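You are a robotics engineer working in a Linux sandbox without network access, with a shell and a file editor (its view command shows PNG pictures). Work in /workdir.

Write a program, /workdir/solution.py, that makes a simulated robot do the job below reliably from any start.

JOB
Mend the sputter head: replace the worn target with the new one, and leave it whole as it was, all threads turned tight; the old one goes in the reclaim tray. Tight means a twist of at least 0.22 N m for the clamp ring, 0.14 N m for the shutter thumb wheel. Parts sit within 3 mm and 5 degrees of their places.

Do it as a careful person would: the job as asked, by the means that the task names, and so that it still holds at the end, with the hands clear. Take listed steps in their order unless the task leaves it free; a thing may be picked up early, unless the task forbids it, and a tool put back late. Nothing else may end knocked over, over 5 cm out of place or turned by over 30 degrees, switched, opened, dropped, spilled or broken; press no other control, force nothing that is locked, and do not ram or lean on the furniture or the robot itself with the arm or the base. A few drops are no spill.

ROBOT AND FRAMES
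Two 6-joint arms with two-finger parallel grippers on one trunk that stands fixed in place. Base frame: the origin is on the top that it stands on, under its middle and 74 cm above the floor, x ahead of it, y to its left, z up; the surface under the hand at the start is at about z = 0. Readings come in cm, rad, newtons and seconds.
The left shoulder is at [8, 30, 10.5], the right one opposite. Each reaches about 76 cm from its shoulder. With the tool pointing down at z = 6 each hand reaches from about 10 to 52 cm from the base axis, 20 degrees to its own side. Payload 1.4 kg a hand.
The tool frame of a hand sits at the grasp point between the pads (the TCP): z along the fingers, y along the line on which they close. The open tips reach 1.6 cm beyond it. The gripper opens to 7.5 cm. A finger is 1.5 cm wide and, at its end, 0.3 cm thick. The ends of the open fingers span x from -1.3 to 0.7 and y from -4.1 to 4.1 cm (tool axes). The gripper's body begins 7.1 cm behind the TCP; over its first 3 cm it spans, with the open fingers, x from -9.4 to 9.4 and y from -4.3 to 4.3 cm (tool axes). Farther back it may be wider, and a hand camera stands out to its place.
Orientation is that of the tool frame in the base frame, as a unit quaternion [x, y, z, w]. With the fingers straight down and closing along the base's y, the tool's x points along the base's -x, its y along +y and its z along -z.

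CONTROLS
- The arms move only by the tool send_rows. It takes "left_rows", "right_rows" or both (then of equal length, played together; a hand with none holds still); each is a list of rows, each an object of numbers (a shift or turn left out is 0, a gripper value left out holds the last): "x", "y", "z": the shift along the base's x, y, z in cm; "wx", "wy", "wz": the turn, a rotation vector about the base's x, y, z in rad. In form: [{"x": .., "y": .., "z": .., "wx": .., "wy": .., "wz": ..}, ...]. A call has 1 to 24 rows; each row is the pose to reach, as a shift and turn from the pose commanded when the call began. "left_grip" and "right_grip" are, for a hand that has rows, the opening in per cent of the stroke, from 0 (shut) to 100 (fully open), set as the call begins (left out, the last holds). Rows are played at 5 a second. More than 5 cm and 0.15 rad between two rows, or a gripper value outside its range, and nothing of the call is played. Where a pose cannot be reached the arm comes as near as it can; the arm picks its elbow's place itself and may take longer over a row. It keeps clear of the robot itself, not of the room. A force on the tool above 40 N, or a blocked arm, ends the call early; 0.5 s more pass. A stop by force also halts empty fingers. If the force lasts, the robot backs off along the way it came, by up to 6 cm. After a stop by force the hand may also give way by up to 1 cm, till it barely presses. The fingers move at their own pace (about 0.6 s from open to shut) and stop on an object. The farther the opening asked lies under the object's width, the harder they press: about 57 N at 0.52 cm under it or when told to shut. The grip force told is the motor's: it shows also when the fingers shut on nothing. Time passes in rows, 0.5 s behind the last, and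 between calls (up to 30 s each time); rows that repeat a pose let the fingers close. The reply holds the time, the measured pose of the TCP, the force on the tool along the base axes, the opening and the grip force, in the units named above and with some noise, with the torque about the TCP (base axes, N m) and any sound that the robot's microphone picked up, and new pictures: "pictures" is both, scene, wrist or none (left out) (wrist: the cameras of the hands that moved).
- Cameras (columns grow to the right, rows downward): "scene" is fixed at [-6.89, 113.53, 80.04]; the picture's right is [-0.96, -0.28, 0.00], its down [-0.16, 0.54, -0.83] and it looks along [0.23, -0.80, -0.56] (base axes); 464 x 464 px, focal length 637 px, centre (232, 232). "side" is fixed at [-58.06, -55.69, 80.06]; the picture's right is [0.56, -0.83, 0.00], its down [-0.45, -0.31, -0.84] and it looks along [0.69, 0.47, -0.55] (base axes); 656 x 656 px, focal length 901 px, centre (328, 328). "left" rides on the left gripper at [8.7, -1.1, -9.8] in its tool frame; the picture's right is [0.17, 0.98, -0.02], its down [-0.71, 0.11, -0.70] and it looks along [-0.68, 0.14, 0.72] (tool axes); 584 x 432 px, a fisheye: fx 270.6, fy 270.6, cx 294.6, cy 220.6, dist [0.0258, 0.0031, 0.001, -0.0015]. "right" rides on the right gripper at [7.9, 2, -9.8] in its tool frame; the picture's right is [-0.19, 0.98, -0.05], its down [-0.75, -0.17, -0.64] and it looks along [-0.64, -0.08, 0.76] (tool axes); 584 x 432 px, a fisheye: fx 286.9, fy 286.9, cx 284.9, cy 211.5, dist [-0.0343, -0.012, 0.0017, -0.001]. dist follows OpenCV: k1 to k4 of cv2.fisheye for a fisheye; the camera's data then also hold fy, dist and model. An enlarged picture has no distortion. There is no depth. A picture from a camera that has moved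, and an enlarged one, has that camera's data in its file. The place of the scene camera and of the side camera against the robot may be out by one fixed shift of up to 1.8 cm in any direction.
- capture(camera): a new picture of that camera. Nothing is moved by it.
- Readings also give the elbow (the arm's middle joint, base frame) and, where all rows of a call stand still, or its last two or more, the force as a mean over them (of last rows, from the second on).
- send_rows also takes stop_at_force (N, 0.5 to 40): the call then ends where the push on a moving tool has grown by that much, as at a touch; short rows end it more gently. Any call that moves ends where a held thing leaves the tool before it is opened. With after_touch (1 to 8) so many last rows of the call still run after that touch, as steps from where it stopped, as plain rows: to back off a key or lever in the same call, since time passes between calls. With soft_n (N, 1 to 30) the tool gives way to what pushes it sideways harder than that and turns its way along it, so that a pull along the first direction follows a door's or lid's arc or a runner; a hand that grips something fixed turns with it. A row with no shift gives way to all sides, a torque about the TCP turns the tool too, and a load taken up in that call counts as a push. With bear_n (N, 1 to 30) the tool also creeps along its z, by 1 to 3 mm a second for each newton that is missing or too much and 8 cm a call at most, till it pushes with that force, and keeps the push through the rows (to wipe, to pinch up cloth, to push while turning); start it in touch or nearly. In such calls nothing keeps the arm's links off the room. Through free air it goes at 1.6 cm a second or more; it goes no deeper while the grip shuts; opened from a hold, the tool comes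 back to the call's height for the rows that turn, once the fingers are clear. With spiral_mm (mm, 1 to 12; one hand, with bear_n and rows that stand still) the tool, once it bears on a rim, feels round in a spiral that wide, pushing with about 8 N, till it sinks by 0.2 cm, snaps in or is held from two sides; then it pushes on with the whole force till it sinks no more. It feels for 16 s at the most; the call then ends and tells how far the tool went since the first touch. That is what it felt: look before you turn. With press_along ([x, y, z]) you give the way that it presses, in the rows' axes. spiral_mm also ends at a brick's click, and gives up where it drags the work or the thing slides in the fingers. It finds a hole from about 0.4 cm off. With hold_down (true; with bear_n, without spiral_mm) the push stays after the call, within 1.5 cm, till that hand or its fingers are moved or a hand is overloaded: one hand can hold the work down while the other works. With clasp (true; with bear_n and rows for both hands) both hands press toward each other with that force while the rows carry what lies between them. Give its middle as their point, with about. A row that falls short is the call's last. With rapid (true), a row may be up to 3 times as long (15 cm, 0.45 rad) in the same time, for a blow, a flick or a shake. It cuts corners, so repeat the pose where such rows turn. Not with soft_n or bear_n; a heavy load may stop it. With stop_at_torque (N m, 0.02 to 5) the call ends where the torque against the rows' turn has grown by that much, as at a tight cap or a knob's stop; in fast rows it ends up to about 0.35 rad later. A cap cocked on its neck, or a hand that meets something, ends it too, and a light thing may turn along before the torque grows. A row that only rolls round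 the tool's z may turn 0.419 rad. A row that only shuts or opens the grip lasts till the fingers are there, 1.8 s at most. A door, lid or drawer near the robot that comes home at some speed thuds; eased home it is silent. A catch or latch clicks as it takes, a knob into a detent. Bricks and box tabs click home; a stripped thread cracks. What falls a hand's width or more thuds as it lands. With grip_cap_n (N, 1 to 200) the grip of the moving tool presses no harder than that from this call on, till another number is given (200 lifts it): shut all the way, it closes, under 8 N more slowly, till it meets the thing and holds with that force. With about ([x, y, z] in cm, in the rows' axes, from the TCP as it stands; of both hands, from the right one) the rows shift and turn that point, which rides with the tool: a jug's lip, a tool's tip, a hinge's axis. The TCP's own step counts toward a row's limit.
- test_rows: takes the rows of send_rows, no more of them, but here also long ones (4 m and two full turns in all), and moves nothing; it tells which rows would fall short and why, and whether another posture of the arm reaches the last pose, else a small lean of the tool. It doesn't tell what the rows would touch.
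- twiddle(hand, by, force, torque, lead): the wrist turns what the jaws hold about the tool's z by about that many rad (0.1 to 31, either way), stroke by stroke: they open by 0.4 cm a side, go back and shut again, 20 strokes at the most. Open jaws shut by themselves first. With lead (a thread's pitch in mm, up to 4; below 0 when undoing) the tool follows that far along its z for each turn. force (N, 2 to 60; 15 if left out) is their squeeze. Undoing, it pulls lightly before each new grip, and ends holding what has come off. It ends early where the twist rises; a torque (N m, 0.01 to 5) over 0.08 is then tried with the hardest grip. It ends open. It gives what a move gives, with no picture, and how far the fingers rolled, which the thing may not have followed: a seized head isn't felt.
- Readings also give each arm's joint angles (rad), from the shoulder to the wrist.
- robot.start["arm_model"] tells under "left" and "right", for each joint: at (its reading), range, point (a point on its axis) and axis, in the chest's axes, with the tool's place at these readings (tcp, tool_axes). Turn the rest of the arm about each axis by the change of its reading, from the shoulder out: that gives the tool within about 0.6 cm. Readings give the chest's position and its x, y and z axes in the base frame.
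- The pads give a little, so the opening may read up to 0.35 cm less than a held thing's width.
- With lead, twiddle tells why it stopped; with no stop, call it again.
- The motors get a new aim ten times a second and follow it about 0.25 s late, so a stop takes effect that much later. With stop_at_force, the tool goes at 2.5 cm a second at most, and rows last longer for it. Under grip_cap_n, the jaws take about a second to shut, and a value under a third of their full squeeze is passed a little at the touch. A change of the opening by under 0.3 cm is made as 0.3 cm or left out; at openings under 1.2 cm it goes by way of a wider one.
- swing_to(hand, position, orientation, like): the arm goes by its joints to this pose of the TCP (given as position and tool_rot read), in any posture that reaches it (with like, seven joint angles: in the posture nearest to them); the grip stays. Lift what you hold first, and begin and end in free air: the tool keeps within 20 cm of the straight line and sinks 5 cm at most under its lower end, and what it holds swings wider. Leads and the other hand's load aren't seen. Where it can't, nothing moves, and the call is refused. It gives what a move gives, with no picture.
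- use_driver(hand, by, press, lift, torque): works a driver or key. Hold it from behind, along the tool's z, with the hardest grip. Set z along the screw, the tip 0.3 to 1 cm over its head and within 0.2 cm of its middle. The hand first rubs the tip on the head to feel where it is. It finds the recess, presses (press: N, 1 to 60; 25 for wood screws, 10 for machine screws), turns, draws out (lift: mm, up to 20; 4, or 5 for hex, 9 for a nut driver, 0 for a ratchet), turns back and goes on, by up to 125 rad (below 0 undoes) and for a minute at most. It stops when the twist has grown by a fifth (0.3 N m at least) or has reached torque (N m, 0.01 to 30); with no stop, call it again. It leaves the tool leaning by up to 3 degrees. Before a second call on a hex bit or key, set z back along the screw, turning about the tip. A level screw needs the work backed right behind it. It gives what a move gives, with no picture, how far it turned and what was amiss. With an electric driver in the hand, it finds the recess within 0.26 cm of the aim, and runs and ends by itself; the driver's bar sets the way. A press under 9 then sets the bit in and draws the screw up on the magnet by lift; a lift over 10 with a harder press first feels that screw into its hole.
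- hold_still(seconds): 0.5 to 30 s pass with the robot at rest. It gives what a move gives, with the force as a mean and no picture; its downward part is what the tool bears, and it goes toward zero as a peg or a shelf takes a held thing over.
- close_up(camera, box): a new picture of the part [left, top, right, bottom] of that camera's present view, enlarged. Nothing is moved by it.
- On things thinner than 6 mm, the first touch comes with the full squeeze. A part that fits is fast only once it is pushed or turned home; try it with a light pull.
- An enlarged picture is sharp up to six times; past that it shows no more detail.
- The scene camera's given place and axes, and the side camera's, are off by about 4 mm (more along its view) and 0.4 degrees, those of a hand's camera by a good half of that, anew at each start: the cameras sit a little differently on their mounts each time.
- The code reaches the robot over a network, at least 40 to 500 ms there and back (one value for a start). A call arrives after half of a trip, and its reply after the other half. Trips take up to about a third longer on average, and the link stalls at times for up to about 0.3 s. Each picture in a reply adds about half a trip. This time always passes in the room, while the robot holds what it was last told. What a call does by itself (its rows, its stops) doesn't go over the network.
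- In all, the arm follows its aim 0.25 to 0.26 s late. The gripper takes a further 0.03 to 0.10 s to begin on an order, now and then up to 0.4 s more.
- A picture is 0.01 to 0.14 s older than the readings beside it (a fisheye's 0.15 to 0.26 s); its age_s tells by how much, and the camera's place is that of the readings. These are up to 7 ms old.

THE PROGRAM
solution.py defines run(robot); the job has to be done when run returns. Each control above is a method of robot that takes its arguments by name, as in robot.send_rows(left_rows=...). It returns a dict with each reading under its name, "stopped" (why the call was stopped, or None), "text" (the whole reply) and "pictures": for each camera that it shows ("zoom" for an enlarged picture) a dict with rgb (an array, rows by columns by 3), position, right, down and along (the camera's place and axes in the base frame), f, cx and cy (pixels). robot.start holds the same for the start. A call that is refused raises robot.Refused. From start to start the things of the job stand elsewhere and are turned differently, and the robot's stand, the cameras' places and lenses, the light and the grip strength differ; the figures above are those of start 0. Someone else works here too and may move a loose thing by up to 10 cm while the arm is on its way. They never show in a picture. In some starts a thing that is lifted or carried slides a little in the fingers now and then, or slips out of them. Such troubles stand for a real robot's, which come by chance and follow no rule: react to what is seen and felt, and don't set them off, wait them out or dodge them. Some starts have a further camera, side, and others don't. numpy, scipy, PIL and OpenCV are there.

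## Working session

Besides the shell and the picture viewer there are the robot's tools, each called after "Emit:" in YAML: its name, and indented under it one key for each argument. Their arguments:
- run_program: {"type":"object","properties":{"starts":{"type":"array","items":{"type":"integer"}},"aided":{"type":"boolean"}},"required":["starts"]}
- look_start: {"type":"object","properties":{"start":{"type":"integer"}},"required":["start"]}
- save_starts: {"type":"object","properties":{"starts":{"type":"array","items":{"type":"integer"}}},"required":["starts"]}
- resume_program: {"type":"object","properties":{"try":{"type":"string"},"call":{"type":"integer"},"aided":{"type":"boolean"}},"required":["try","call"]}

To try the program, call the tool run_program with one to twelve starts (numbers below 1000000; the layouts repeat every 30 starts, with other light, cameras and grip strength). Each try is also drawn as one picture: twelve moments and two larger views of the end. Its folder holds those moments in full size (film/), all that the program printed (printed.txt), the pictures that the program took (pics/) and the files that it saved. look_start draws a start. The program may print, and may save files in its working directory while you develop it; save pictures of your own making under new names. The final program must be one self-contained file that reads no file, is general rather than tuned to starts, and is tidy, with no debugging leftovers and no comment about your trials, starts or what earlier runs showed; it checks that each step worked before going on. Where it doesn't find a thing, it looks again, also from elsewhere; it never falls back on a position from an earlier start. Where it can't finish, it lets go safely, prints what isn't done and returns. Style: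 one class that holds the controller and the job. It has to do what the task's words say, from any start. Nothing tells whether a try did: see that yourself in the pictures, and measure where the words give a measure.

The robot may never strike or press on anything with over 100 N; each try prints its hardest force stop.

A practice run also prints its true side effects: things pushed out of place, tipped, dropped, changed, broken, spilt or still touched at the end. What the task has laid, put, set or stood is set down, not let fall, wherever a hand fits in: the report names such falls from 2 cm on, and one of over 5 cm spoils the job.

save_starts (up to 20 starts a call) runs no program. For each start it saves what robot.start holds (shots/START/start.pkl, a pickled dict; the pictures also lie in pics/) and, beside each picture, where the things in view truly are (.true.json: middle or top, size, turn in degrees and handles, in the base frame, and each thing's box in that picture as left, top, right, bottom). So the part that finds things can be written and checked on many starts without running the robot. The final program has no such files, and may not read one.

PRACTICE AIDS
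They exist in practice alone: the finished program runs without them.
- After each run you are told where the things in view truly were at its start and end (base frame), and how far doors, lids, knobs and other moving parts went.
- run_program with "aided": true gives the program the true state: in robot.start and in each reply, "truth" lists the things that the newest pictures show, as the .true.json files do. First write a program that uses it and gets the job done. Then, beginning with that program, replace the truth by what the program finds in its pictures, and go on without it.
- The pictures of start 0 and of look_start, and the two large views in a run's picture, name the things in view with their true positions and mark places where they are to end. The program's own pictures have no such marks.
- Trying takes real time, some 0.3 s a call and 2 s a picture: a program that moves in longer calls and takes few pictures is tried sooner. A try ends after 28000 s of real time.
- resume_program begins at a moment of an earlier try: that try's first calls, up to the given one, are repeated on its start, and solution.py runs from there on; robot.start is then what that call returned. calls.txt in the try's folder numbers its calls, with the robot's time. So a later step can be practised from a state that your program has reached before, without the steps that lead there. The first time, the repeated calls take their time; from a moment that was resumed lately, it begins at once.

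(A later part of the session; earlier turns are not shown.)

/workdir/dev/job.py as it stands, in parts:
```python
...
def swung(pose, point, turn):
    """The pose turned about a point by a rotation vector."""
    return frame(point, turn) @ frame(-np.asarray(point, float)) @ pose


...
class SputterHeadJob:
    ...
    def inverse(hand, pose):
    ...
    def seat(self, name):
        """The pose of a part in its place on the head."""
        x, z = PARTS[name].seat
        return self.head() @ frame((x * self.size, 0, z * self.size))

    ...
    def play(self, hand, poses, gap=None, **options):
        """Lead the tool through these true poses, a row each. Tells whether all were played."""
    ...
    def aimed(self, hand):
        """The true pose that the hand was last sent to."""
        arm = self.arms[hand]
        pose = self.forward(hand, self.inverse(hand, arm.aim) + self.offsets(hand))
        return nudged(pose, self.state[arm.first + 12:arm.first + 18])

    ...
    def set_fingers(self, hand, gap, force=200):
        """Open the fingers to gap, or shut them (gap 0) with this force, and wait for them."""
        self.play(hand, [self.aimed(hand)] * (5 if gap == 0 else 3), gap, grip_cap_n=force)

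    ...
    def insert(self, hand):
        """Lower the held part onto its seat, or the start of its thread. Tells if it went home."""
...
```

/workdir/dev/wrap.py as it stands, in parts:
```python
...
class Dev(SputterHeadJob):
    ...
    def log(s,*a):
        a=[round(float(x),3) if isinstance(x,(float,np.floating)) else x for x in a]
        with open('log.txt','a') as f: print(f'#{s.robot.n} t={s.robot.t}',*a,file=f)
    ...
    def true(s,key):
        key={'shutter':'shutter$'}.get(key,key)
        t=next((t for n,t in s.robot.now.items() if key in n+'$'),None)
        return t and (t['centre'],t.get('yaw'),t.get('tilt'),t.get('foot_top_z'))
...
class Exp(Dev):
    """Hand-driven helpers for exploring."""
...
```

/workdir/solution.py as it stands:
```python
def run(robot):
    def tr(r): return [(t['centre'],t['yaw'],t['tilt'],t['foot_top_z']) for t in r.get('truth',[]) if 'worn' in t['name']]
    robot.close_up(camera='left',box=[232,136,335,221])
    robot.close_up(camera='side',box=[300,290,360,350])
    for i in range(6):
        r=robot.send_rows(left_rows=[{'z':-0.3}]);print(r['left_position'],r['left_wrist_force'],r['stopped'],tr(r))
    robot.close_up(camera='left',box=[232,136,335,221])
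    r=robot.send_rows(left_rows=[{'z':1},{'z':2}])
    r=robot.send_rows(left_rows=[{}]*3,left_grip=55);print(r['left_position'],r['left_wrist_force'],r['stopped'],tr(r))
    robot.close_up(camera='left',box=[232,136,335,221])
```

```bash
cd /workdir && ls runs runs/014_start0 | head -60; tail -30 runs/014_start0/log.txt; tail -32 runs/014_start0/calls.log | cut -c1-330; ls runs/014_start0/*.py; tail -3 runs/014_start0/calls.txt
```

```text
runs:
003_start15
004_start0
005_start0
006_start17
006_start2
006_start30
007_start0
008_start0
009_start0
010_start0
011_start0
012_start0
013_start0
014_start0
015_start0

runs/014_start0:
calls.log
calls.txt
ck330.pkl
ck351.pkl
ck359.pkl
ck364.pkl
ck369.pkl
ck374.pkl
ck378.pkl
ck379.pkl
film
film.png
fits
log.txt
pics
printed.txt
solution.py
#333 t=512.6   fit ring 0.605 d [-0.23 -0.29  0.1 ] [0.4 0.6 0. ]
#334 t=513.9   settle 1 [0.01 0.09 0.05] [-0.2 -0.1  0.2]
#336 t=516.0   settle 2 [-0.01 -0.01 -0.13] [ 0.1  0.2 -0.3]
#339 t=519.6   fit ring 0.584 d [ 0.06 -0.03  0.04] [-0.   0.1 -0.1]
#339 t=519.6 pick left clamp ring -> True ([23.7, 37.5, 2.1], 118.0, 1, [1.1, 3.1])
#342 t=526.4   fit ring 0.614 d [ 0.06 -0.06 -0.03] [-0.1 -0.   0.1]
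#343 t=527.7   settle 1 [-0.06  0.06 -0.07] [0.  0.3 0.2] load-seat [-0.06  0.06  2.3 ] ([26.3, 15.3, 7.3], 16.0, 0, [6.3, 8.3])
#344 t=527.7   fit head 0.572 d [ 0.07 -0.1   0.04] [-0.8 -0.3 -0.2]
#345 t=529.0   settle 1 [-0.04  0.04 -0.01] [0.2 0.1 0.1] load-seat [-0.04  0.05  2.06] ([26.4, 15.2, 7.1], 16.0, 0, [6.1, 8.1])
#346 t=529.7   settle 1 [-0.02 -0.03  0.02] [-0.2 -0.2 -0.3] load-seat [-0.01 -0.03  1.89] ([26.4, 15.1, 6.9], 15.0, 0, [5.9, 7.9])
#348 t=532.5   settle 1 [-0.02  0.04  0.59] [-0.1 -0.2 -0.4] load-seat [-0.02  0.03  0.29] ([26.4, 15.2, 5.3], 15.0, 0, [4.4, 6.3])
#348 t=532.5 insert left -> True
#351 t=535.1   fit ring 0.632 d [-0.03  0.05  0.4 ] [0.1 0.2 0. ]
#351 t=535.1 seated [-0.03  0.05  0.4   0.    0.    0.  ] ([26.4, 15.2, 5.3], 15.0, 0, [4.4, 6.3]) ([26.4, 15.2, 6.0], -73.0, 0, [0.0, 12.0])
#351 t=535.1 CHECKPOINT clamp ring
#351 t=535.1 plan_strokes left clamp ring -> namespace(lean=0.45, low=np.float64(0.7221496576058068), high=np.float64(3.7221496576058097)) ([26.4, 15.2, 5.3], 15.0, 0, [4.4, 6.3])
#353 t=539.9   fit head 0.49 d [0.15 0.05 0.02] [ 0.2 -0.5 -0. ]
#354 t=541.4   settle 1 [-0.03 -0.01  0.07] [-0.  -0.1  0.2]
#356 t=543.6   settle 2 [-0.   -0.02 -0.15] [ 0.2  0.1 -0.3]
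#359 t=555.4 stroke 0 2.987 True None [-0.08, -0.06, 0.08] 4.39 ([26.4, 15.2, 5.3], -155.0, 0, [4.3, 6.3]) -73.0
#359 t=555.4 CHECKPOINT 
#364 t=570.9 stroke 1 5.966 True None [0.17, 0.13, 0.05] 4.36 ([26.4, 15.2, 5.2], 33.0, 0, [4.2, 6.2]) -73.0
#364 t=570.9 CHECKPOINT 
#369 t=585.0 stroke 2 8.95 True None [0.16, 0.24, 0.03] 4.43 ([26.4, 15.2, 5.1], -137.0, 0, [4.2, 6.1]) -73.0
#369 t=585.0 CHECKPOINT 
#374 t=599.3 stroke 3 11.935 True None [0.09, 0.21, 0.07] 4.36 ([26.4, 15.2, 5.1], 53.0, 0, [4.1, 6.1]) -73.0
#374 t=599.3 CHECKPOINT 
#378 t=609.7 stroke 4 12.965 False stopped in row 12 (left hand): the torque grew by the amount asked; the commanded pose is now the measured one [0.18, -0.1, -0.03] 4.43 ([26.4, 15.2, 5.1], -6.0, 0, [4.1, 6.0]) -73.0
#378 t=609.7 CHECKPOINT 
#379 t=611.7 CHECKPOINT 
#348 t=532.5 send_rows {'left_rows': 4} p=[25.51, 15.01, 6.45] F=[0.3, 1.1, 5.1] T=[0.0, -0.04, -0.03] gap=4.39/28.3 q6=-0.335 
#349 t=533.7 send_rows {'left_grip': 72.77, 'left_rows': 3} p=[25.5, 15.12, 6.36] F=[-0.7, -0.2, 1.1] T=[0.01, 0.01, 0.01] gap=5.47/0.1 q6=-0.339 
#350 t=535.1 send_rows {'left_rows': 4} p=[25.56, 15.18, 8.68] F=[0.5, -0.3, -1.9] T=[0.0, -0.05, 0.04] gap=5.47/0.1 q6=-0.34 
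#351 t=535.1 close_up {'camera': 'left', 'box': [227, 110, 335, 208]}
#352 t=539.9 send_rows {'left_grip': 72.77, 'left_rows': 19} p=[25.41, 14.29, 8.83] F=[-1.4, 0.9, 0.5] T=[0.02, 0.02, 0.08] gap=5.47/0.1 q6=1.393 
#353 t=539.9 close_up {'camera': 'left', 'box': [145, 17, 393, 237]}
#354 t=541.4 send_rows {'left_rows': 2} p=[25.36, 14.2, 8.09] F=[0.2, 0.2, 1.6] T=[-0.03, 0.08, -0.04] gap=5.47/0.1 q6=1.4 
#355 t=542.8 send_rows {'left_rows': 4} p=[25.46, 14.11, 6.3] F=[0.6, -1.0, 1.3] T=[-0.01, 0.04, 0.01] gap=5.47/0.3 q6=1.393 
#356 t=543.6 send_rows {'left_rows': 1} p=[25.41, 14.25, 6.08] F=[-1.4, -0.7, 0.2] T=[0.08, -0.01, 0.01] gap=5.47/0.1 q6=1.391 
#357 t=545.9 send_rows {'grip_cap_n': 20, 'left_grip': 0.0, 'left_rows': 5} p=[25.4, 14.22, 6.03] F=[1.3, -1.1, 1.1] T=[-0.04, 0.03, -0.08] gap=4.39/17.3 q6=1.396 
#358 t=553.3 send_rows {'stop_at_torque': 0.15, 'left_rows': 24} p=[25.94, 15.56, 6.3] F=[-3.6, 0.4, 0.0] T=[-0.04, 0.03, 0.06] gap=4.39/17.5 q6=-1.15 
#359 t=555.4 send_rows {'stop_at_torque': 0.15, 'left_rows': 7} p=[26.37, 15.56, 6.15] F=[-4.4, 1.5, -0.4] T=[-0.08, -0.06, 0.08] gap=4.39/16.9 q6=-1.92 
#360 t=558.4 send_rows {'rapid': True, 'left_grip': 72.74, 'left_rows': 11} p=[25.49, 14.34, 6.1] F=[-2.2, 4.3, -2.6] T=[-0.09, 0.03, -0.1] gap=5.51/0.0 q6=1.051 
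#361 t=559.2 send_rows {'rapid': True, 'left_grip': 72.74, 'left_rows': 1} p=[25.37, 14.32, 6.07] F=[-1.8, 4.5, -1.8] T=[-0.08, 0.04, -0.08] gap=5.51/0.1 q6=1.391 
#362 t=561.5 send_rows {'grip_cap_n': 20, 'left_grip': 0.0, 'left_rows': 5} p=[25.47, 14.25, 6.05] F=[-1.0, 1.7, 0.1] T=[-0.22, -0.06, 0.02] gap=4.39/17.0 q6=1.396 
#363 t=568.9 send_rows {'stop_at_torque': 0.15, 'left_rows': 24} p=[25.94, 15.45, 6.32] F=[-1.7, -0.3, 0.0] T=[0.1, 0.21, 0.08] gap=4.36/16.2 q6=-1.155 
#364 t=570.9 send_rows {'stop_at_torque': 0.15, 'left_rows': 7} p=[26.23, 15.37, 6.19] F=[-2.1, 0.9, 1.1] T=[0.17, 0.13, 0.05] gap=4.36/16.4 q6=-1.909 
#365 t=573.7 send_rows {'rapid': True, 'left_grip': 72.74, 'left_rows': 11} p=[25.43, 14.35, 6.07] F=[-2.4, 3.4, -2.0] T=[-0.03, -0.04, -0.04] gap=5.47/0.2 q6=1.044 
#366 t=574.5 send_rows {'rapid': True, 'left_grip': 72.74, 'left_rows': 1} p=[25.4, 14.31, 5.98] F=[-3.2, 3.8, -2.7] T=[-0.01, 0.04, -0.05] gap=5.47/0.1 q6=1.393 
#367 t=576.9 send_rows {'grip_cap_n': 20, 'left_grip': 0.0, 'left_rows': 5} p=[25.42, 14.2, 5.99] F=[0.3, 1.6, -0.2] T=[-0.2, -0.04, -0.03] gap=4.43/17.3 q6=1.398 
#368 t=583.0 send_rows {'stop_at_torque': 0.15, 'left_rows': 24} p=[25.93, 15.44, 6.28] F=[-4.0, 0.1, -1.2] T=[-0.05, -0.23, 0.04] gap=4.43/17.7 q6=-1.155 
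#369 t=585.0 send_rows {'stop_at_torque': 0.15, 'left_rows': 7} p=[26.26, 15.4, 6.12] F=[-1.2, 0.7, 1.2] T=[0.16, 0.24, 0.03] gap=4.43/17.2 q6=-1.911 
#370 t=587.9 send_rows {'rapid': True, 'left_grip': 72.74, 'left_rows': 11} p=[25.5, 14.37, 6.01] F=[-2.7, 3.8, -1.7] T=[-0.01, -0.03, -0.02] gap=5.44/0.0 q6=1.051 
#371 t=588.7 send_rows {'rapid': True, 'left_grip': 72.74, 'left_rows': 1} p=[25.33, 14.34, 5.96] F=[-0.4, 4.5, -2.2] T=[-0.04, -0.04, -0.06] gap=5.44/0.1 q6=1.389 
#372 t=591.1 send_rows {'grip_cap_n': 20, 'left_grip': 0.0, 'left_rows': 5} p=[25.48, 14.24, 6.03] F=[-0.4, 1.3, -0.5] T=[0.13, -0.02, 0.01] gap=4.36/17.3 q6=1.391 
#373 t=597.3 send_rows {'stop_at_torque': 0.15, 'left_rows': 24} p=[25.96, 15.44, 6.3] F=[-4.9, 0.7, -1.7] T=[0.15, -0.09, 0.12] gap=4.36/16.5 q6=-1.152 
#374 t=599.3 send_rows {'stop_at_torque': 0.15, 'left_rows': 7} p=[26.25, 15.37, 6.15] F=[-1.7, 0.4, 0.2] T=[0.09, 0.21, 0.07] gap=4.36/16.6 q6=-1.915 
#375 t=602.1 send_rows {'rapid': True, 'left_grip': 72.74, 'left_rows': 11} p=[25.38, 14.28, 6.06] F=[-0.8, 2.9, -1.5] T=[-0.05, -0.05, -0.08] gap=5.44/0.0 q6=1.049 
#376 t=602.9 send_rows {'rapid': True, 'left_grip': 72.74, 'left_rows': 1} p=[25.38, 14.3, 6.11] F=[-3.0, 3.3, -3.0] T=[-0.05, 0.02, -0.08] gap=5.44/0.1 q6=1.393 
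#377 t=605.3 send_rows {'grip_cap_n': 20, 'left_grip': 0.0, 'left_rows': 5} p=[25.43, 14.23, 6.11] F=[-1.2, 1.7, 0.1] T=[-0.27, -0.11, 0.01] gap=4.43/16.9 q6=1.395 
#378 t=609.7 send_rows {'stop_at_torque': 0.15, 'left_rows': 24} p=[25.33, 14.8, 6.36] F=[0.8, -0.5, -0.5] T=[0.18, -0.1, -0.03] gap=4.43/16.8 q6=0.244 ['stopped in row 12 (left hand): the torque grew by the amount asked; the commanded pose is now the measured one']
#379 t=611.7 send_rows {'rapid': True, 'left_grip': 72.74, 'left_rows': 6} p=[25.38, 14.42, 6.08] F=[0.4, -0.7, 1.0] T=[-0.11, -0.02, -0.07] gap=5.44/0.1 q6=1.403 
runs/014_start0/solution.py
377 605.3 s send_rows
378 609.7 s send_rows
379 611.7 s send_rows
```

View /workdir/start0/pics/000_side.png

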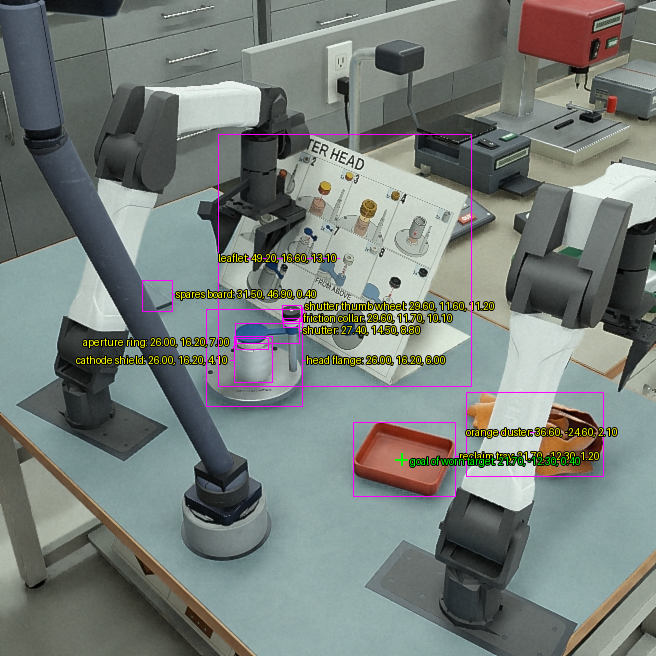

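```bash
cd /workdir && cat runs/014_start0/solution.py; cat runs/014_start0/printed.txt | tail -20; ls runs/0*/solution.py; sed -n 1,80p runs/011_start0/solution.py
```

```text
import sys; sys.path.insert(0,'/workdir/dev')
from wrap import *
def run(robot):
    j=Exp(robot,'011_start0/ck281.pkl');h='left';arm=j.arms[h];arm.felt=True
    j.arms['right'].felt=False
    j.lying['worn target'][:2,3]+=[.36,-.89]
    for n in j.lying: j.lying[n]=frame(np.r_[j.lying[n][:2,3],j.state[2]],(0,0,heading(j.lying[n])))
    j.log(j.look_at_head(h),j.state[:5],j.true('flange'))
    for n in ('worn target','clamp ring'):
        src=j.lying[n]
        while not j.pick(h,n,j.seat(n)): arm.held=None;j.lying[n]=src
        assert j.insert(h);j.let_go(h);j.mounted.append(n)
        p=j.look_at_part(h,n,j.seat(n),[.1,.1,.3,.05,.05,.05]);j.log('seated',between(j.seat(n),p),j.true(n),j.true('flange'))
        j.checkpoint(n)
    P=j.plan_strokes(h,n)
    def at(y,z): return j.grip_pose(n,frame(j.seat(n)[:3,3]+[0,0,z]),y,P.lean)
    j.reach_for(h,n,at(P.high,0.2));tot=0
    for i in range(30):
        j.set_fingers(h,0,20)
        ok=j.play(h,[at(y,-0.2) for y in np.arange(P.high,P.low,-0.1)],stop_at_torque=0.15)
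        tot+=wrapped(P.high-heading(j.tool(h))-2)+2
        j.log('stroke',i,tot,ok,j.reply['stopped'],j.reply['left_ft_torque'],arm.gap,j.true(n),j.true('flange')[1])
        j.checkpoint()
        j.play(h,[j.tool(h)]*2+j.line(j.tool(h),at(P.high,0.1),1,0.3),j.opening(n),rapid=True)
        if not ok and tot>6: break
    j.checkpoint()
    print(''.join(l for l in open('log.txt') if 'CHECK' not in l)[-3000:])
#339 t=519.6 pick left clamp ring -> True ([23.7, 37.5, 2.1], 118.0, 1, [1.1, 3.1])
#342 t=526.4   fit ring 0.614 d [ 0.06 -0.06 -0.03] [-0.1 -0.   0.1]
#343 t=527.7   settle 1 [-0.06  0.06 -0.07] [0.  0.3 0.2] load-seat [-0.06  0.06  2.3 ] ([26.3, 15.3, 7.3], 16.0, 0, [6.3, 8.3])
#344 t=527.7   fit head 0.572 d [ 0.07 -0.1   0.04] [-0.8 -0.3 -0.2]
#345 t=529.0   settle 1 [-0.04  0.04 -0.01] [0.2 0.1 0.1] load-seat [-0.04  0.05  2.06] ([26.4, 15.2, 7.1], 16.0, 0, [6.1, 8.1])
#346 t=529.7   settle 1 [-0.02 -0.03  0.02] [-0.2 -0.2 -0.3] load-seat [-0.01 -0.03  1.89] ([26.4, 15.1, 6.9], 15.0, 0, [5.9, 7.9])
#348 t=532.5   settle 1 [-0.02  0.04  0.59] [-0.1 -0.2 -0.4] load-seat [-0.02  0.03  0.29] ([26.4, 15.2, 5.3], 15.0, 0, [4.4, 6.3])
#348 t=532.5 insert left -> True
#351 t=535.1   fit ring 0.632 d [-0.03  0.05  0.4 ] [0.1 0.2 0. ]
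#351 t=535.1 seated [-0.03  0.05  0.4   0.    0.    0.  ] ([26.4, 15.2, 5.3], 15.0, 0, [4.4, 6.3]) ([26.4, 15.2, 6.0], -73.0, 0, [0.0, 12.0])
#351 t=535.1 plan_strokes left clamp ring -> namespace(lean=0.45, low=np.float64(0.7221496576058068), high=np.float64(3.7221496576058097)) ([26.4, 15.2, 5.3], 15.0, 0, [4.4, 6.3])
#353 t=539.9   fit head 0.49 d [0.15 0.05 0.02] [ 0.2 -0.5 -0. ]
#354 t=541.4   settle 1 [-0.03 -0.01  0.07] [-0.  -0.1  0.2]
#356 t=543.6   settle 2 [-0.   -0.02 -0.15] [ 0.2  0.1 -0.3]
#359 t=555.4 stroke 0 2.987 True None [-0.08, -0.06, 0.08] 4.39 ([26.4, 15.2, 5.3], -155.0, 0, [4.3, 6.3]) -73.0
#364 t=570.9 stroke 1 5.966 True None [0.17, 0.13, 0.05] 4.36 ([26.4, 15.2, 5.2], 33.0, 0, [4.2, 6.2]) -73.0
#369 t=585.0 stroke 2 8.95 True None [0.16, 0.24, 0.03] 4.43 ([26.4, 15.2, 5.1], -137.0, 0, [4.2, 6.1]) -73.0
#374 t=599.3 stroke 3 11.935 True None [0.09, 0.21, 0.07] 4.36 ([26.4, 15.2, 5.1], 53.0, 0, [4.1, 6.1]) -73.0
#378 t=609.7 stroke 4 12.965 False stopped in row 12 (left hand): the torque grew by the amount asked; the commanded pose is now the measured one [0.18, -0.1, -0.03] 4.43 ([26.4, 15.2, 5.1], -6.0, 0, [4.1, 6.0]) -73.0

runs/003_start15/solution.py
runs/004_start0/solution.py
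runs/005_start0/solution.py
runs/006_start17/solution.py
runs/006_start2/solution.py
runs/006_start30/solution.py
runs/007_start0/solution.py
runs/008_start0/solution.py
runs/009_start0/solution.py
runs/010_start0/solution.py
runs/011_start0/solution.py
runs/012_start0/solution.py
runs/013_start0/solution.py
runs/014_start0/solution.py
runs/015_start0/solution.py
import sys; sys.path.insert(0,'/workdir/dev')
from wrap import *
def run(robot):
    j=Exp(robot,'010_start0/ck185.pkl');h='left';arm=j.arms[h];j.L=L=0.3
    def post(z): return j.seat('clamp ring')[:3,3]+[0,0,z]
    y0=j.home(post(0));z=0.7;A=1.8
    j.move(h,j.hand_pose(post(10),y0+1.7,L),2,gap=5.8)
    j.move(h,j.hand_pose(post(2.5),y0+1.7,L),2);j.look_at_head(h)
    j.move(h,j.hand_pose(post(z),y0+1.7,L),1)
    for a in np.arange(1.5,-1.9,-0.3):
        j.move(h,j.hand_pose(post(z),y0+a,L));j.log('sweep',a,between(j.aimed(h),j.tool(h))*[1,1,1,57,57,57],j.reply['left_wrist_force'],j.reply['left_ft_torque'])
    j.look_at_head(h)
    for i in range(14):
        y=y0+wrapped(heading(j.aimed(h))-y0)
        j.play(h,[j.hand_pose(post(z),y,L)]*2+[j.hand_pose(post(z),a,L) for a in np.linspace(y,y0-A,11)[1:]],gap=5.8,rapid=True,grip_cap_n=200)
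        e0=between(j.aimed(h),j.tool(h))
        S=j.tool(h)
        a0=-A
        if i==0:
            j.set_fingers(h,0)
            for a0 in -A+np.array([0.01,0.02,0.04,0.07,0.1,0.15,0.2,0.3,0.5]):
                j.move(h,j.hand_pose(post(z),y0+a0,L));j.log('break',a0+A,between(j.aimed(h),j.tool(h))*[1,1,1,57,57,57],j.reply['left_ft_torque'],j.true('clamp'))
        way=[j.hand_pose(post(z),y0+a0,L)]*3+[j.hand_pose(post(z+0.2),a,L) for a in np.linspace(y0+a0,y0+A,13)[1:]]
        j.play(h,way+[raised(way[-1],0.8)]*2,gap=0,rapid=True)
        d=between(S,j.tool(h))
        j.log('stroke',i,e0[:3],arm.gap,'rise',d[2],j.reply['left_wrist_force'],j.true('clamp'),j.true('flange'))
        z+=0.1*2*A/2/np.pi
        if d[2]>0.7: break
    j.checkpoint('ring free')
    arm.hold=inv(j.tool(h))@raised(j.seat('clamp ring'),d[2]+z-0.7);j.mounted.remove('clamp ring')
    j.move(h,raised(j.aimed(h),2.5),0.4);j.move(h,j.hand_pose(j.tip(),y0+0.9,L))
    j.xpark('clamp ring',(23,38),0.5)
    p=j.state[:3]+[0,0,14]
    j.move(h,j.hand_pose(p,j.home(p),L),2,gap=7.5)
    for dy,z in ((-1.7,8),(-0.3,7),(1.5,7)):
        p=j.state[:3]+[0,0,z]
        j.move(h,j.hand_pose(p,j.home(p)+dy,L),2);j.look_at_head(h)
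        j.zoom('target',j.hull_points([tube(2.8,1,7)],j.head(),.3))
    j.checkpoint('target bare')
    j.xtake('worn target',0,2);j.xpark('worn target',(21,1),0.5)
    p=j.state[:3]+[0,0,14]
    j.move(h,j.hand_pose(p,j.home(p),L),2,gap=7.5)
    for dy,z in ((-1.7,8),(-0.3,7),(1.5,7)):
        p=j.state[:3]+[0,0,z]
        j.move(h,j.hand_pose(p,j.home(p)+dy,L),2);j.look_at_head(h)
        j.zoom('bare',j.hull_points([tube(2.8,1,7)],j.head(),.3))
    j.checkpoint('bare')
    print(''.join(l for l in open('log.txt')))
```

```bash
cd /workdir && grep -h "break\|stroke" runs/011_start0/log.txt | cut -c1-250; grep -h "break" runs/00[789]_start0/log.txt runs/010_start0/log.txt | cut -c1-250
cat > solution.py <<'E'
import sys; sys.path.insert(0,'/workdir/dev')
from wrap import *
def run(robot):
    j=Exp(robot,'014_start0/ck378.pkl');h='left';arm=j.arms[h];n='clamp ring'
    j.set_fingers(h,0,200)
    S=j.aimed(h);c=j.seat(n)[:3,3];q0=j.inverse(h,arm.read)[5]
    for a in np.r_[np.arange(0.01,0.2,0.01),np.arange(0.2,0.5,0.03)]:
        j.play(h,[swung(S,c,(0,0,-a))]*3)
        j.log('turn',a,'lag',j.inverse(h,arm.aim)[5]-j.inverse(h,arm.read)[5],'q',j.inverse(h,arm.read)[5]-q0,j.reply['left_ft_torque'],arm.gap,j.true(n)[1],j.true('flange')[:2],j.reply['stopped'] or '')
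    print(j.reply['text'])
E
```

```text
#205 t=298.5 break 0.01 [ 0.85 -0.46  0.05 -1.22 -1.96 -0.77] [-0.2, -0.22, -0.04] ([26.3, 15.0, 5.1], -74.0, 0, [4.1, 6.0])
#206 t=299.3 break 0.02 [ 0.9  -0.41  0.04 -1.2  -1.95 -1.06] [-0.3, -0.25, -0.05] ([26.3, 15.0, 5.1], -74.0, 0, [4.1, 6.0])
#207 t=300.1 break 0.04 [ 0.87 -0.41  0.06 -1.12 -1.79 -1.26] [-0.15, -0.07, -0.1] ([26.3, 15.0, 5.1], -72.0, 0, [4.1, 6.0])
#208 t=300.9 break 0.07 [ 0.88 -0.36  0.06 -1.06 -1.97 -0.4 ] [-0.04, -0.1, -0.04] ([26.3, 15.0, 5.1], -70.0, 0, [4.1, 6.0])
#209 t=301.6 break 0.1 [ 0.84 -0.37  0.07 -0.93 -1.9  -0.97] [-0.13, -0.27, -0.12] ([26.3, 15.0, 5.1], -69.0, 0, [4.1, 6.0])
#210 t=302.4 break 0.15 [ 0.81 -0.28  0.05 -0.76 -1.63 -0.82] [-0.07, -0.18, -0.09] ([26.3, 15.0, 5.1], -65.0, 0, [4.1, 6.0])
#211 t=303.3 break 0.2 [ 0.79 -0.3   0.07 -0.73 -1.78 -0.29] [0.3, 0.16, -0.06] ([26.3, 15.0, 5.1], -62.0, 0, [4.1, 6.0])
#212 t=304.1 break 0.3 [ 0.77 -0.24  0.07 -0.71 -1.72 -0.77] [-0.05, -0.2, -0.05] ([26.3, 15.0, 5.1], -57.0, 0, [4.1, 6.1])
#213 t=305.3 break 0.5 [ 0.6  -0.16  0.07 -0.55 -1.32 -0.81] [-0.1, -0.26, -0.08] ([26.3, 15.0, 5.1], -45.0, 0, [4.1, 6.1])
#215 t=309.8 stroke 0 [ 0.34 -0.07  0.03] 4.14 rise 0.482 [-3.4, -2.9, -6.7] ([26.3, 15.0, 5.1], 135.0, 0, [4.1, 6.1]) ([26.3, 15.0, 6.0], -72.0, 0, [0.0, 12.0])
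#219 t=318.2 stroke 1 [ 0.38  0.05 -0.06] 4.28 rise 0.281 [-1.6, -3.0, -8.2] ([26.4, 15.2, 5.2], -60.0, 0, [4.2, 6.2]) ([26.4, 15.2, 6.0], -73.0, 0, [0.0, 12.0])
#223 t=326.3 stroke 2 [ 0.22 -0.01  0.05] 4.32 rise 0.186 [-2.4, -3.7, -7.7] ([26.4, 15.2, 5.3], 124.0, 0, [4.3, 6.3]) ([26.4, 15.2, 6.0], -73.0, 0, [0.0, 12.0])
#227 t=334.4 stroke 3 [ 0.19 -0.01 -0.1 ] 4.32 rise 0.254 [-3.6, -1.4, -7.1] ([26.4, 15.2, 5.3], -53.0, 0, [4.3, 6.3]) ([26.4, 15.2, 6.0], -73.0, 0, [0.0, 12.0])
#231 t=342.6 stroke 4 [ 0.17 -0.01 -0.02] 4.36 rise 0.783 [-1.5, -1.3, -2.7] ([26.3, 15.6, 6.0], 133.0, 4, [4.8, 7.2]) ([26.4, 15.2, 6.0], -73.0, 0, [0.0, 12.0])
```

Emit:
resume_program:
  try: "014_start0"
  call: 378
  aided: true

```text
start 0: the program ran to its end; ended at 644 s after 30 calls; force stops 0; side effects: spu clamp is still touched; picture: runs/016_start0/film.png
truly, at the start (base frame, cm): head flange middle [26.0, 16.2, 6.0], turned -52.0 degrees; new target middle [27.0, 47.1, 1.4], turned -43.0 degrees; aperture ring middle [26.0, 16.2, 7.0], turned -52.0 degrees; shutter middle [27.4, 14.5, 8.8], turned -52.0 degrees; friction collar middle [29.6, 11.7, 10.1], turned -52.0 degrees; cathode shield middle [26.0, 16.2, 4.1], turned -52.0 degrees; shutter thumb wheel middle [29.6, 11.6, 11.2], turned -52.0 degrees; spu scrap top [21.7, -12.3, 0.4], turned -79.0 degrees; orange duster middle [36.6, -24.6, 2.1], its own corners [[35.8, -22.5, 0.1], [34.6, -33.4, 0.3], [32.1, -17.9, 1.1], [40.2, -14.6, 0.1]], 18% lying open; leaflet middle [49.2, 16.6, 13.1], turned -103.0 degrees; spares board middle [31.5, 46.9, 0.4], turned -105.0 degrees; reclaim tray middle [21.7, -12.3, 1.2], turned -79.0 degrees; jar lid middle [68.4, -8.4, 8.0], turned 54.0 degrees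; sample jar middle [68.4, -8.4, 4.2], turned 54.0 degrees; code reader book-in key middle [79.2, 13.8, 2.9], slid to -0.0 (shut 0.0, open 0.3)
truly, at the end (base frame, cm): head flange middle [26.2, 15.3, 6.0], turned -77.0 degrees; new target middle [27.0, 47.1, 1.4], turned -43.0 degrees; aperture ring middle [14.4, 7.8, 5.6], turned -43.0 degrees; shutter middle [32.1, 36.1, 0.8], turned -1.0 degrees; friction collar middle [29.7, 30.3, 0.4], turned -9.0 degrees; clamp ring middle [26.2, 15.3, 5.1], turned -16.0 degrees; cathode shield middle [14.4, 7.8, 2.7], turned -43.0 degrees; shutter thumb wheel middle [24.7, 30.3, 0.7], turned 148.0 degrees; worn target middle [26.2, 15.3, 5.1], turned -83.0 degrees; spu scrap top [21.7, -12.3, 0.4], turned -79.0 degrees; orange duster middle [36.6, -24.6, 2.1], its own corners [[35.8, -22.5, 0.1], [34.6, -33.4, 0.3], [32.1, -17.9, 1.1], [40.2, -14.6, 0.1]], 18% lying open; leaflet middle [49.2, 16.6, 13.1], turned -103.0 degrees; reclaim tray middle [21.7, -12.3, 1.2], turned -79.0 degrees; spares board middle [31.5, 46.9, 0.4], turned -105.0 degrees; jar lid middle [68.4, -8.4, 8.0], turned 54.0 degrees; sample jar middle [68.4, -8.4, 4.2], turned 54.0 degrees
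truly, parts that move: code reader book-in key slides from 0 (shut) to 3 (open) mm: -0 at the start, -0 to -0 on the way, -0 at the end
t: 643.9
left_position: [25.49, 15.04, 6.44]
left_tool_rot: [0.37, 0.895, -0.136, 0.208]
left_wrist_force: [-3.1, -1.7, -0.1]
left_mean force: [-2.77, -1.98, 0.25]
left_ft_torque: [0.34, -0.2, 0.57]
left_finger_gap: 4.32
left_grasp_force: 52.4
left_joint angles: [0.555, -0.347, 0.0, 2.382, 0.641, 1.374, -0.182]
left_elbow: [0.1, 33.71, 35.31]
right_position: [39.68, -29.63, 11.77]
right_tool_rot: [-0.003, 1.0, 0.003, -0.02]
right_wrist_force: [0.5, 0.2, 0.5]
right_mean force: [-0.14, 0.12, -0.26]
right_ft_torque: [-0.01, 0.03, -0.01]
right_finger_gap: 7.49
right_grasp_force: 0.1
right_joint angles: [0.009, 0.466, 0.0, 1.286, 1.429, 1.564, 0.0]
right_elbow: [19.8, -29.91, 34.1]
left joints allow a turn about the tool's z of: [1.92, -2.443]
chest position: [0.03, 0.01, 10.51]
chest axes: [[1.0, 0.0, 0.0], [0.0, 1.0, 0.0], [0.0, 0.0, 1.0]]
```

```bash
cd /workdir && cat runs/016_start0/log.txt | cut -c1-200; grep -o "\['.*" runs/016_start0/calls.log
```

```text
#380 t=610.9 turn 0.01 lag -0.021 q 0.001 [0.11, 0.03, 0.0] 4.39 -4.0 ([26.4, 15.2, 6.0], -73.0) 
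#381 t=612.0 turn 0.02 lag -0.029 q -0.002 [-0.03, 0.01, 0.07] 4.39 -4.0 ([26.4, 15.2, 6.0], -73.0) 
#382 t=613.2 turn 0.03 lag -0.034 q -0.009 [0.1, -0.09, 0.18] 4.39 -4.0 ([26.4, 15.2, 6.0], -73.0) 
#383 t=614.4 turn 0.04 lag -0.038 q -0.015 [0.56, -0.22, 0.29] 4.39 -4.0 ([26.4, 15.2, 6.0], -73.0) 
#384 t=615.6 turn 0.05 lag -0.04 q -0.024 [0.29, -0.1, 0.22] 4.39 -5.0 ([26.4, 15.2, 6.0], -73.0) 
#385 t=616.7 turn 0.06 lag -0.043 q -0.031 [0.51, -0.2, 0.31] 4.39 -5.0 ([26.4, 15.2, 6.0], -73.0) 
#386 t=617.9 turn 0.07 lag -0.05 q -0.034 [0.18, -0.05, 0.26] 4.39 -6.0 ([26.4, 15.2, 6.0], -73.0) 
#387 t=619.1 turn 0.08 lag -0.052 q -0.044 [0.22, -0.08, 0.29] 4.39 -6.0 ([26.4, 15.2, 6.0], -73.0) 
#388 t=620.3 turn 0.09 lag -0.056 q -0.051 [0.28, -0.09, 0.32] 4.39 -6.0 ([26.4, 15.2, 6.0], -73.0) 
#389 t=621.5 turn 0.1 lag -0.055 q -0.062 [0.34, -0.06, 0.38] 4.39 -7.0 ([26.4, 15.2, 6.0], -73.0) 
#390 t=622.6 turn 0.11 lag -0.052 q -0.075 [0.25, -0.05, 0.38] 4.39 -7.0 ([26.3, 15.2, 6.0], -73.0) 
#391 t=623.8 turn 0.12 lag -0.063 q -0.075 [-0.18, -0.07, 0.4] 4.39 -7.0 ([26.3, 15.2, 6.0], -73.0) 
#392 t=625.0 turn 0.13 lag -0.06 q -0.089 [-0.08, 0.11, 0.36] 4.39 -8.0 ([26.3, 15.2, 6.0], -73.0) 
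#393 t=626.2 turn 0.14 lag -0.062 q -0.098 [0.15, -0.11, 0.43] 4.39 -8.0 ([26.3, 15.2, 6.0], -73.0) 
#394 t=627.4 turn 0.15 lag -0.062 q -0.108 [0.51, -0.17, 0.45] 4.39 -9.0 ([26.3, 15.2, 6.0], -73.0) 
#395 t=628.5 turn 0.16 lag -0.065 q -0.116 [0.4, -0.17, 0.52] 4.39 -9.0 ([26.3, 15.2, 6.0], -73.0) 
#396 t=629.7 turn 0.17 lag -0.056 q -0.136 [0.29, -0.17, 0.43] 4.39 -9.0 ([26.3, 15.2, 6.0], -74.0) 
#397 t=630.9 turn 0.18 lag -0.056 q -0.147 [0.41, -0.2, 0.47] 4.39 -10.0 ([26.3, 15.2, 6.0], -74.0) 
#398 t=632.1 turn 0.19 lag -0.063 q -0.15 [0.37, -0.18, 0.41] 4.39 -10.0 ([26.3, 15.2, 6.0], -74.0) 
#399 t=633.2 turn 0.2 lag -0.061 q -0.163 [0.4, -0.21, 0.53] 4.39 -10.0 ([26.3, 15.2, 6.0], -74.0) 
#400 t=634.4 turn 0.23 lag -0.074 q -0.182 [0.05, 0.12, 0.48] 4.39 -11.0 ([26.3, 15.2, 6.0], -74.0) 
#401 t=635.6 turn 0.26 lag -0.086 q -0.202 [0.02, 0.15, 0.52] 4.39 -12.0 ([26.3, 15.2, 6.0], -74.0) 
#402 t=636.8 turn 0.29 lag -0.088 q -0.232 [-0.14, 0.25, 0.49] 4.36 -12.0 ([26.3, 15.2, 6.0], -74.0) 
#403 t=638.0 turn 0.32 lag -0.083 q -0.269 [-0.13, -0.03, 0.57] 4.36 -13.0 ([26.3, 15.2, 6.0], -75.0) 
#404 t=639.1 turn 0.35 lag -0.073 q -0.311 [0.27, -0.22, 0.57] 4.36 -15.0 ([26.2, 15.3, 6.0], -76.0) 
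#405 t=640.3 turn 0.38 lag -0.071 q -0.346 [0.25, -0.27, 0.51] 4.36 -15.0 ([26.2, 15.3, 6.0], -76.0) 
#406 t=641.5 turn 0.41 lag -0.059 q -0.39 [0.34, -0.33, 0.42] 4.36 -15.0 ([26.2, 15.3, 6.0], -76.0) 
#407 t=642.7 turn 0.44 lag -0.058 q -0.422 [0.32, -0.32, 0.43] 4.32 -15.0 ([26.2, 15.3, 6.0], -76.0) 
#408 t=643.9 turn 0.47 lag -0.075 q -0.438 [0.34, -0.2, 0.57] 4.32 -16.0 ([26.2, 15.3, 6.0], -77.0) 
```

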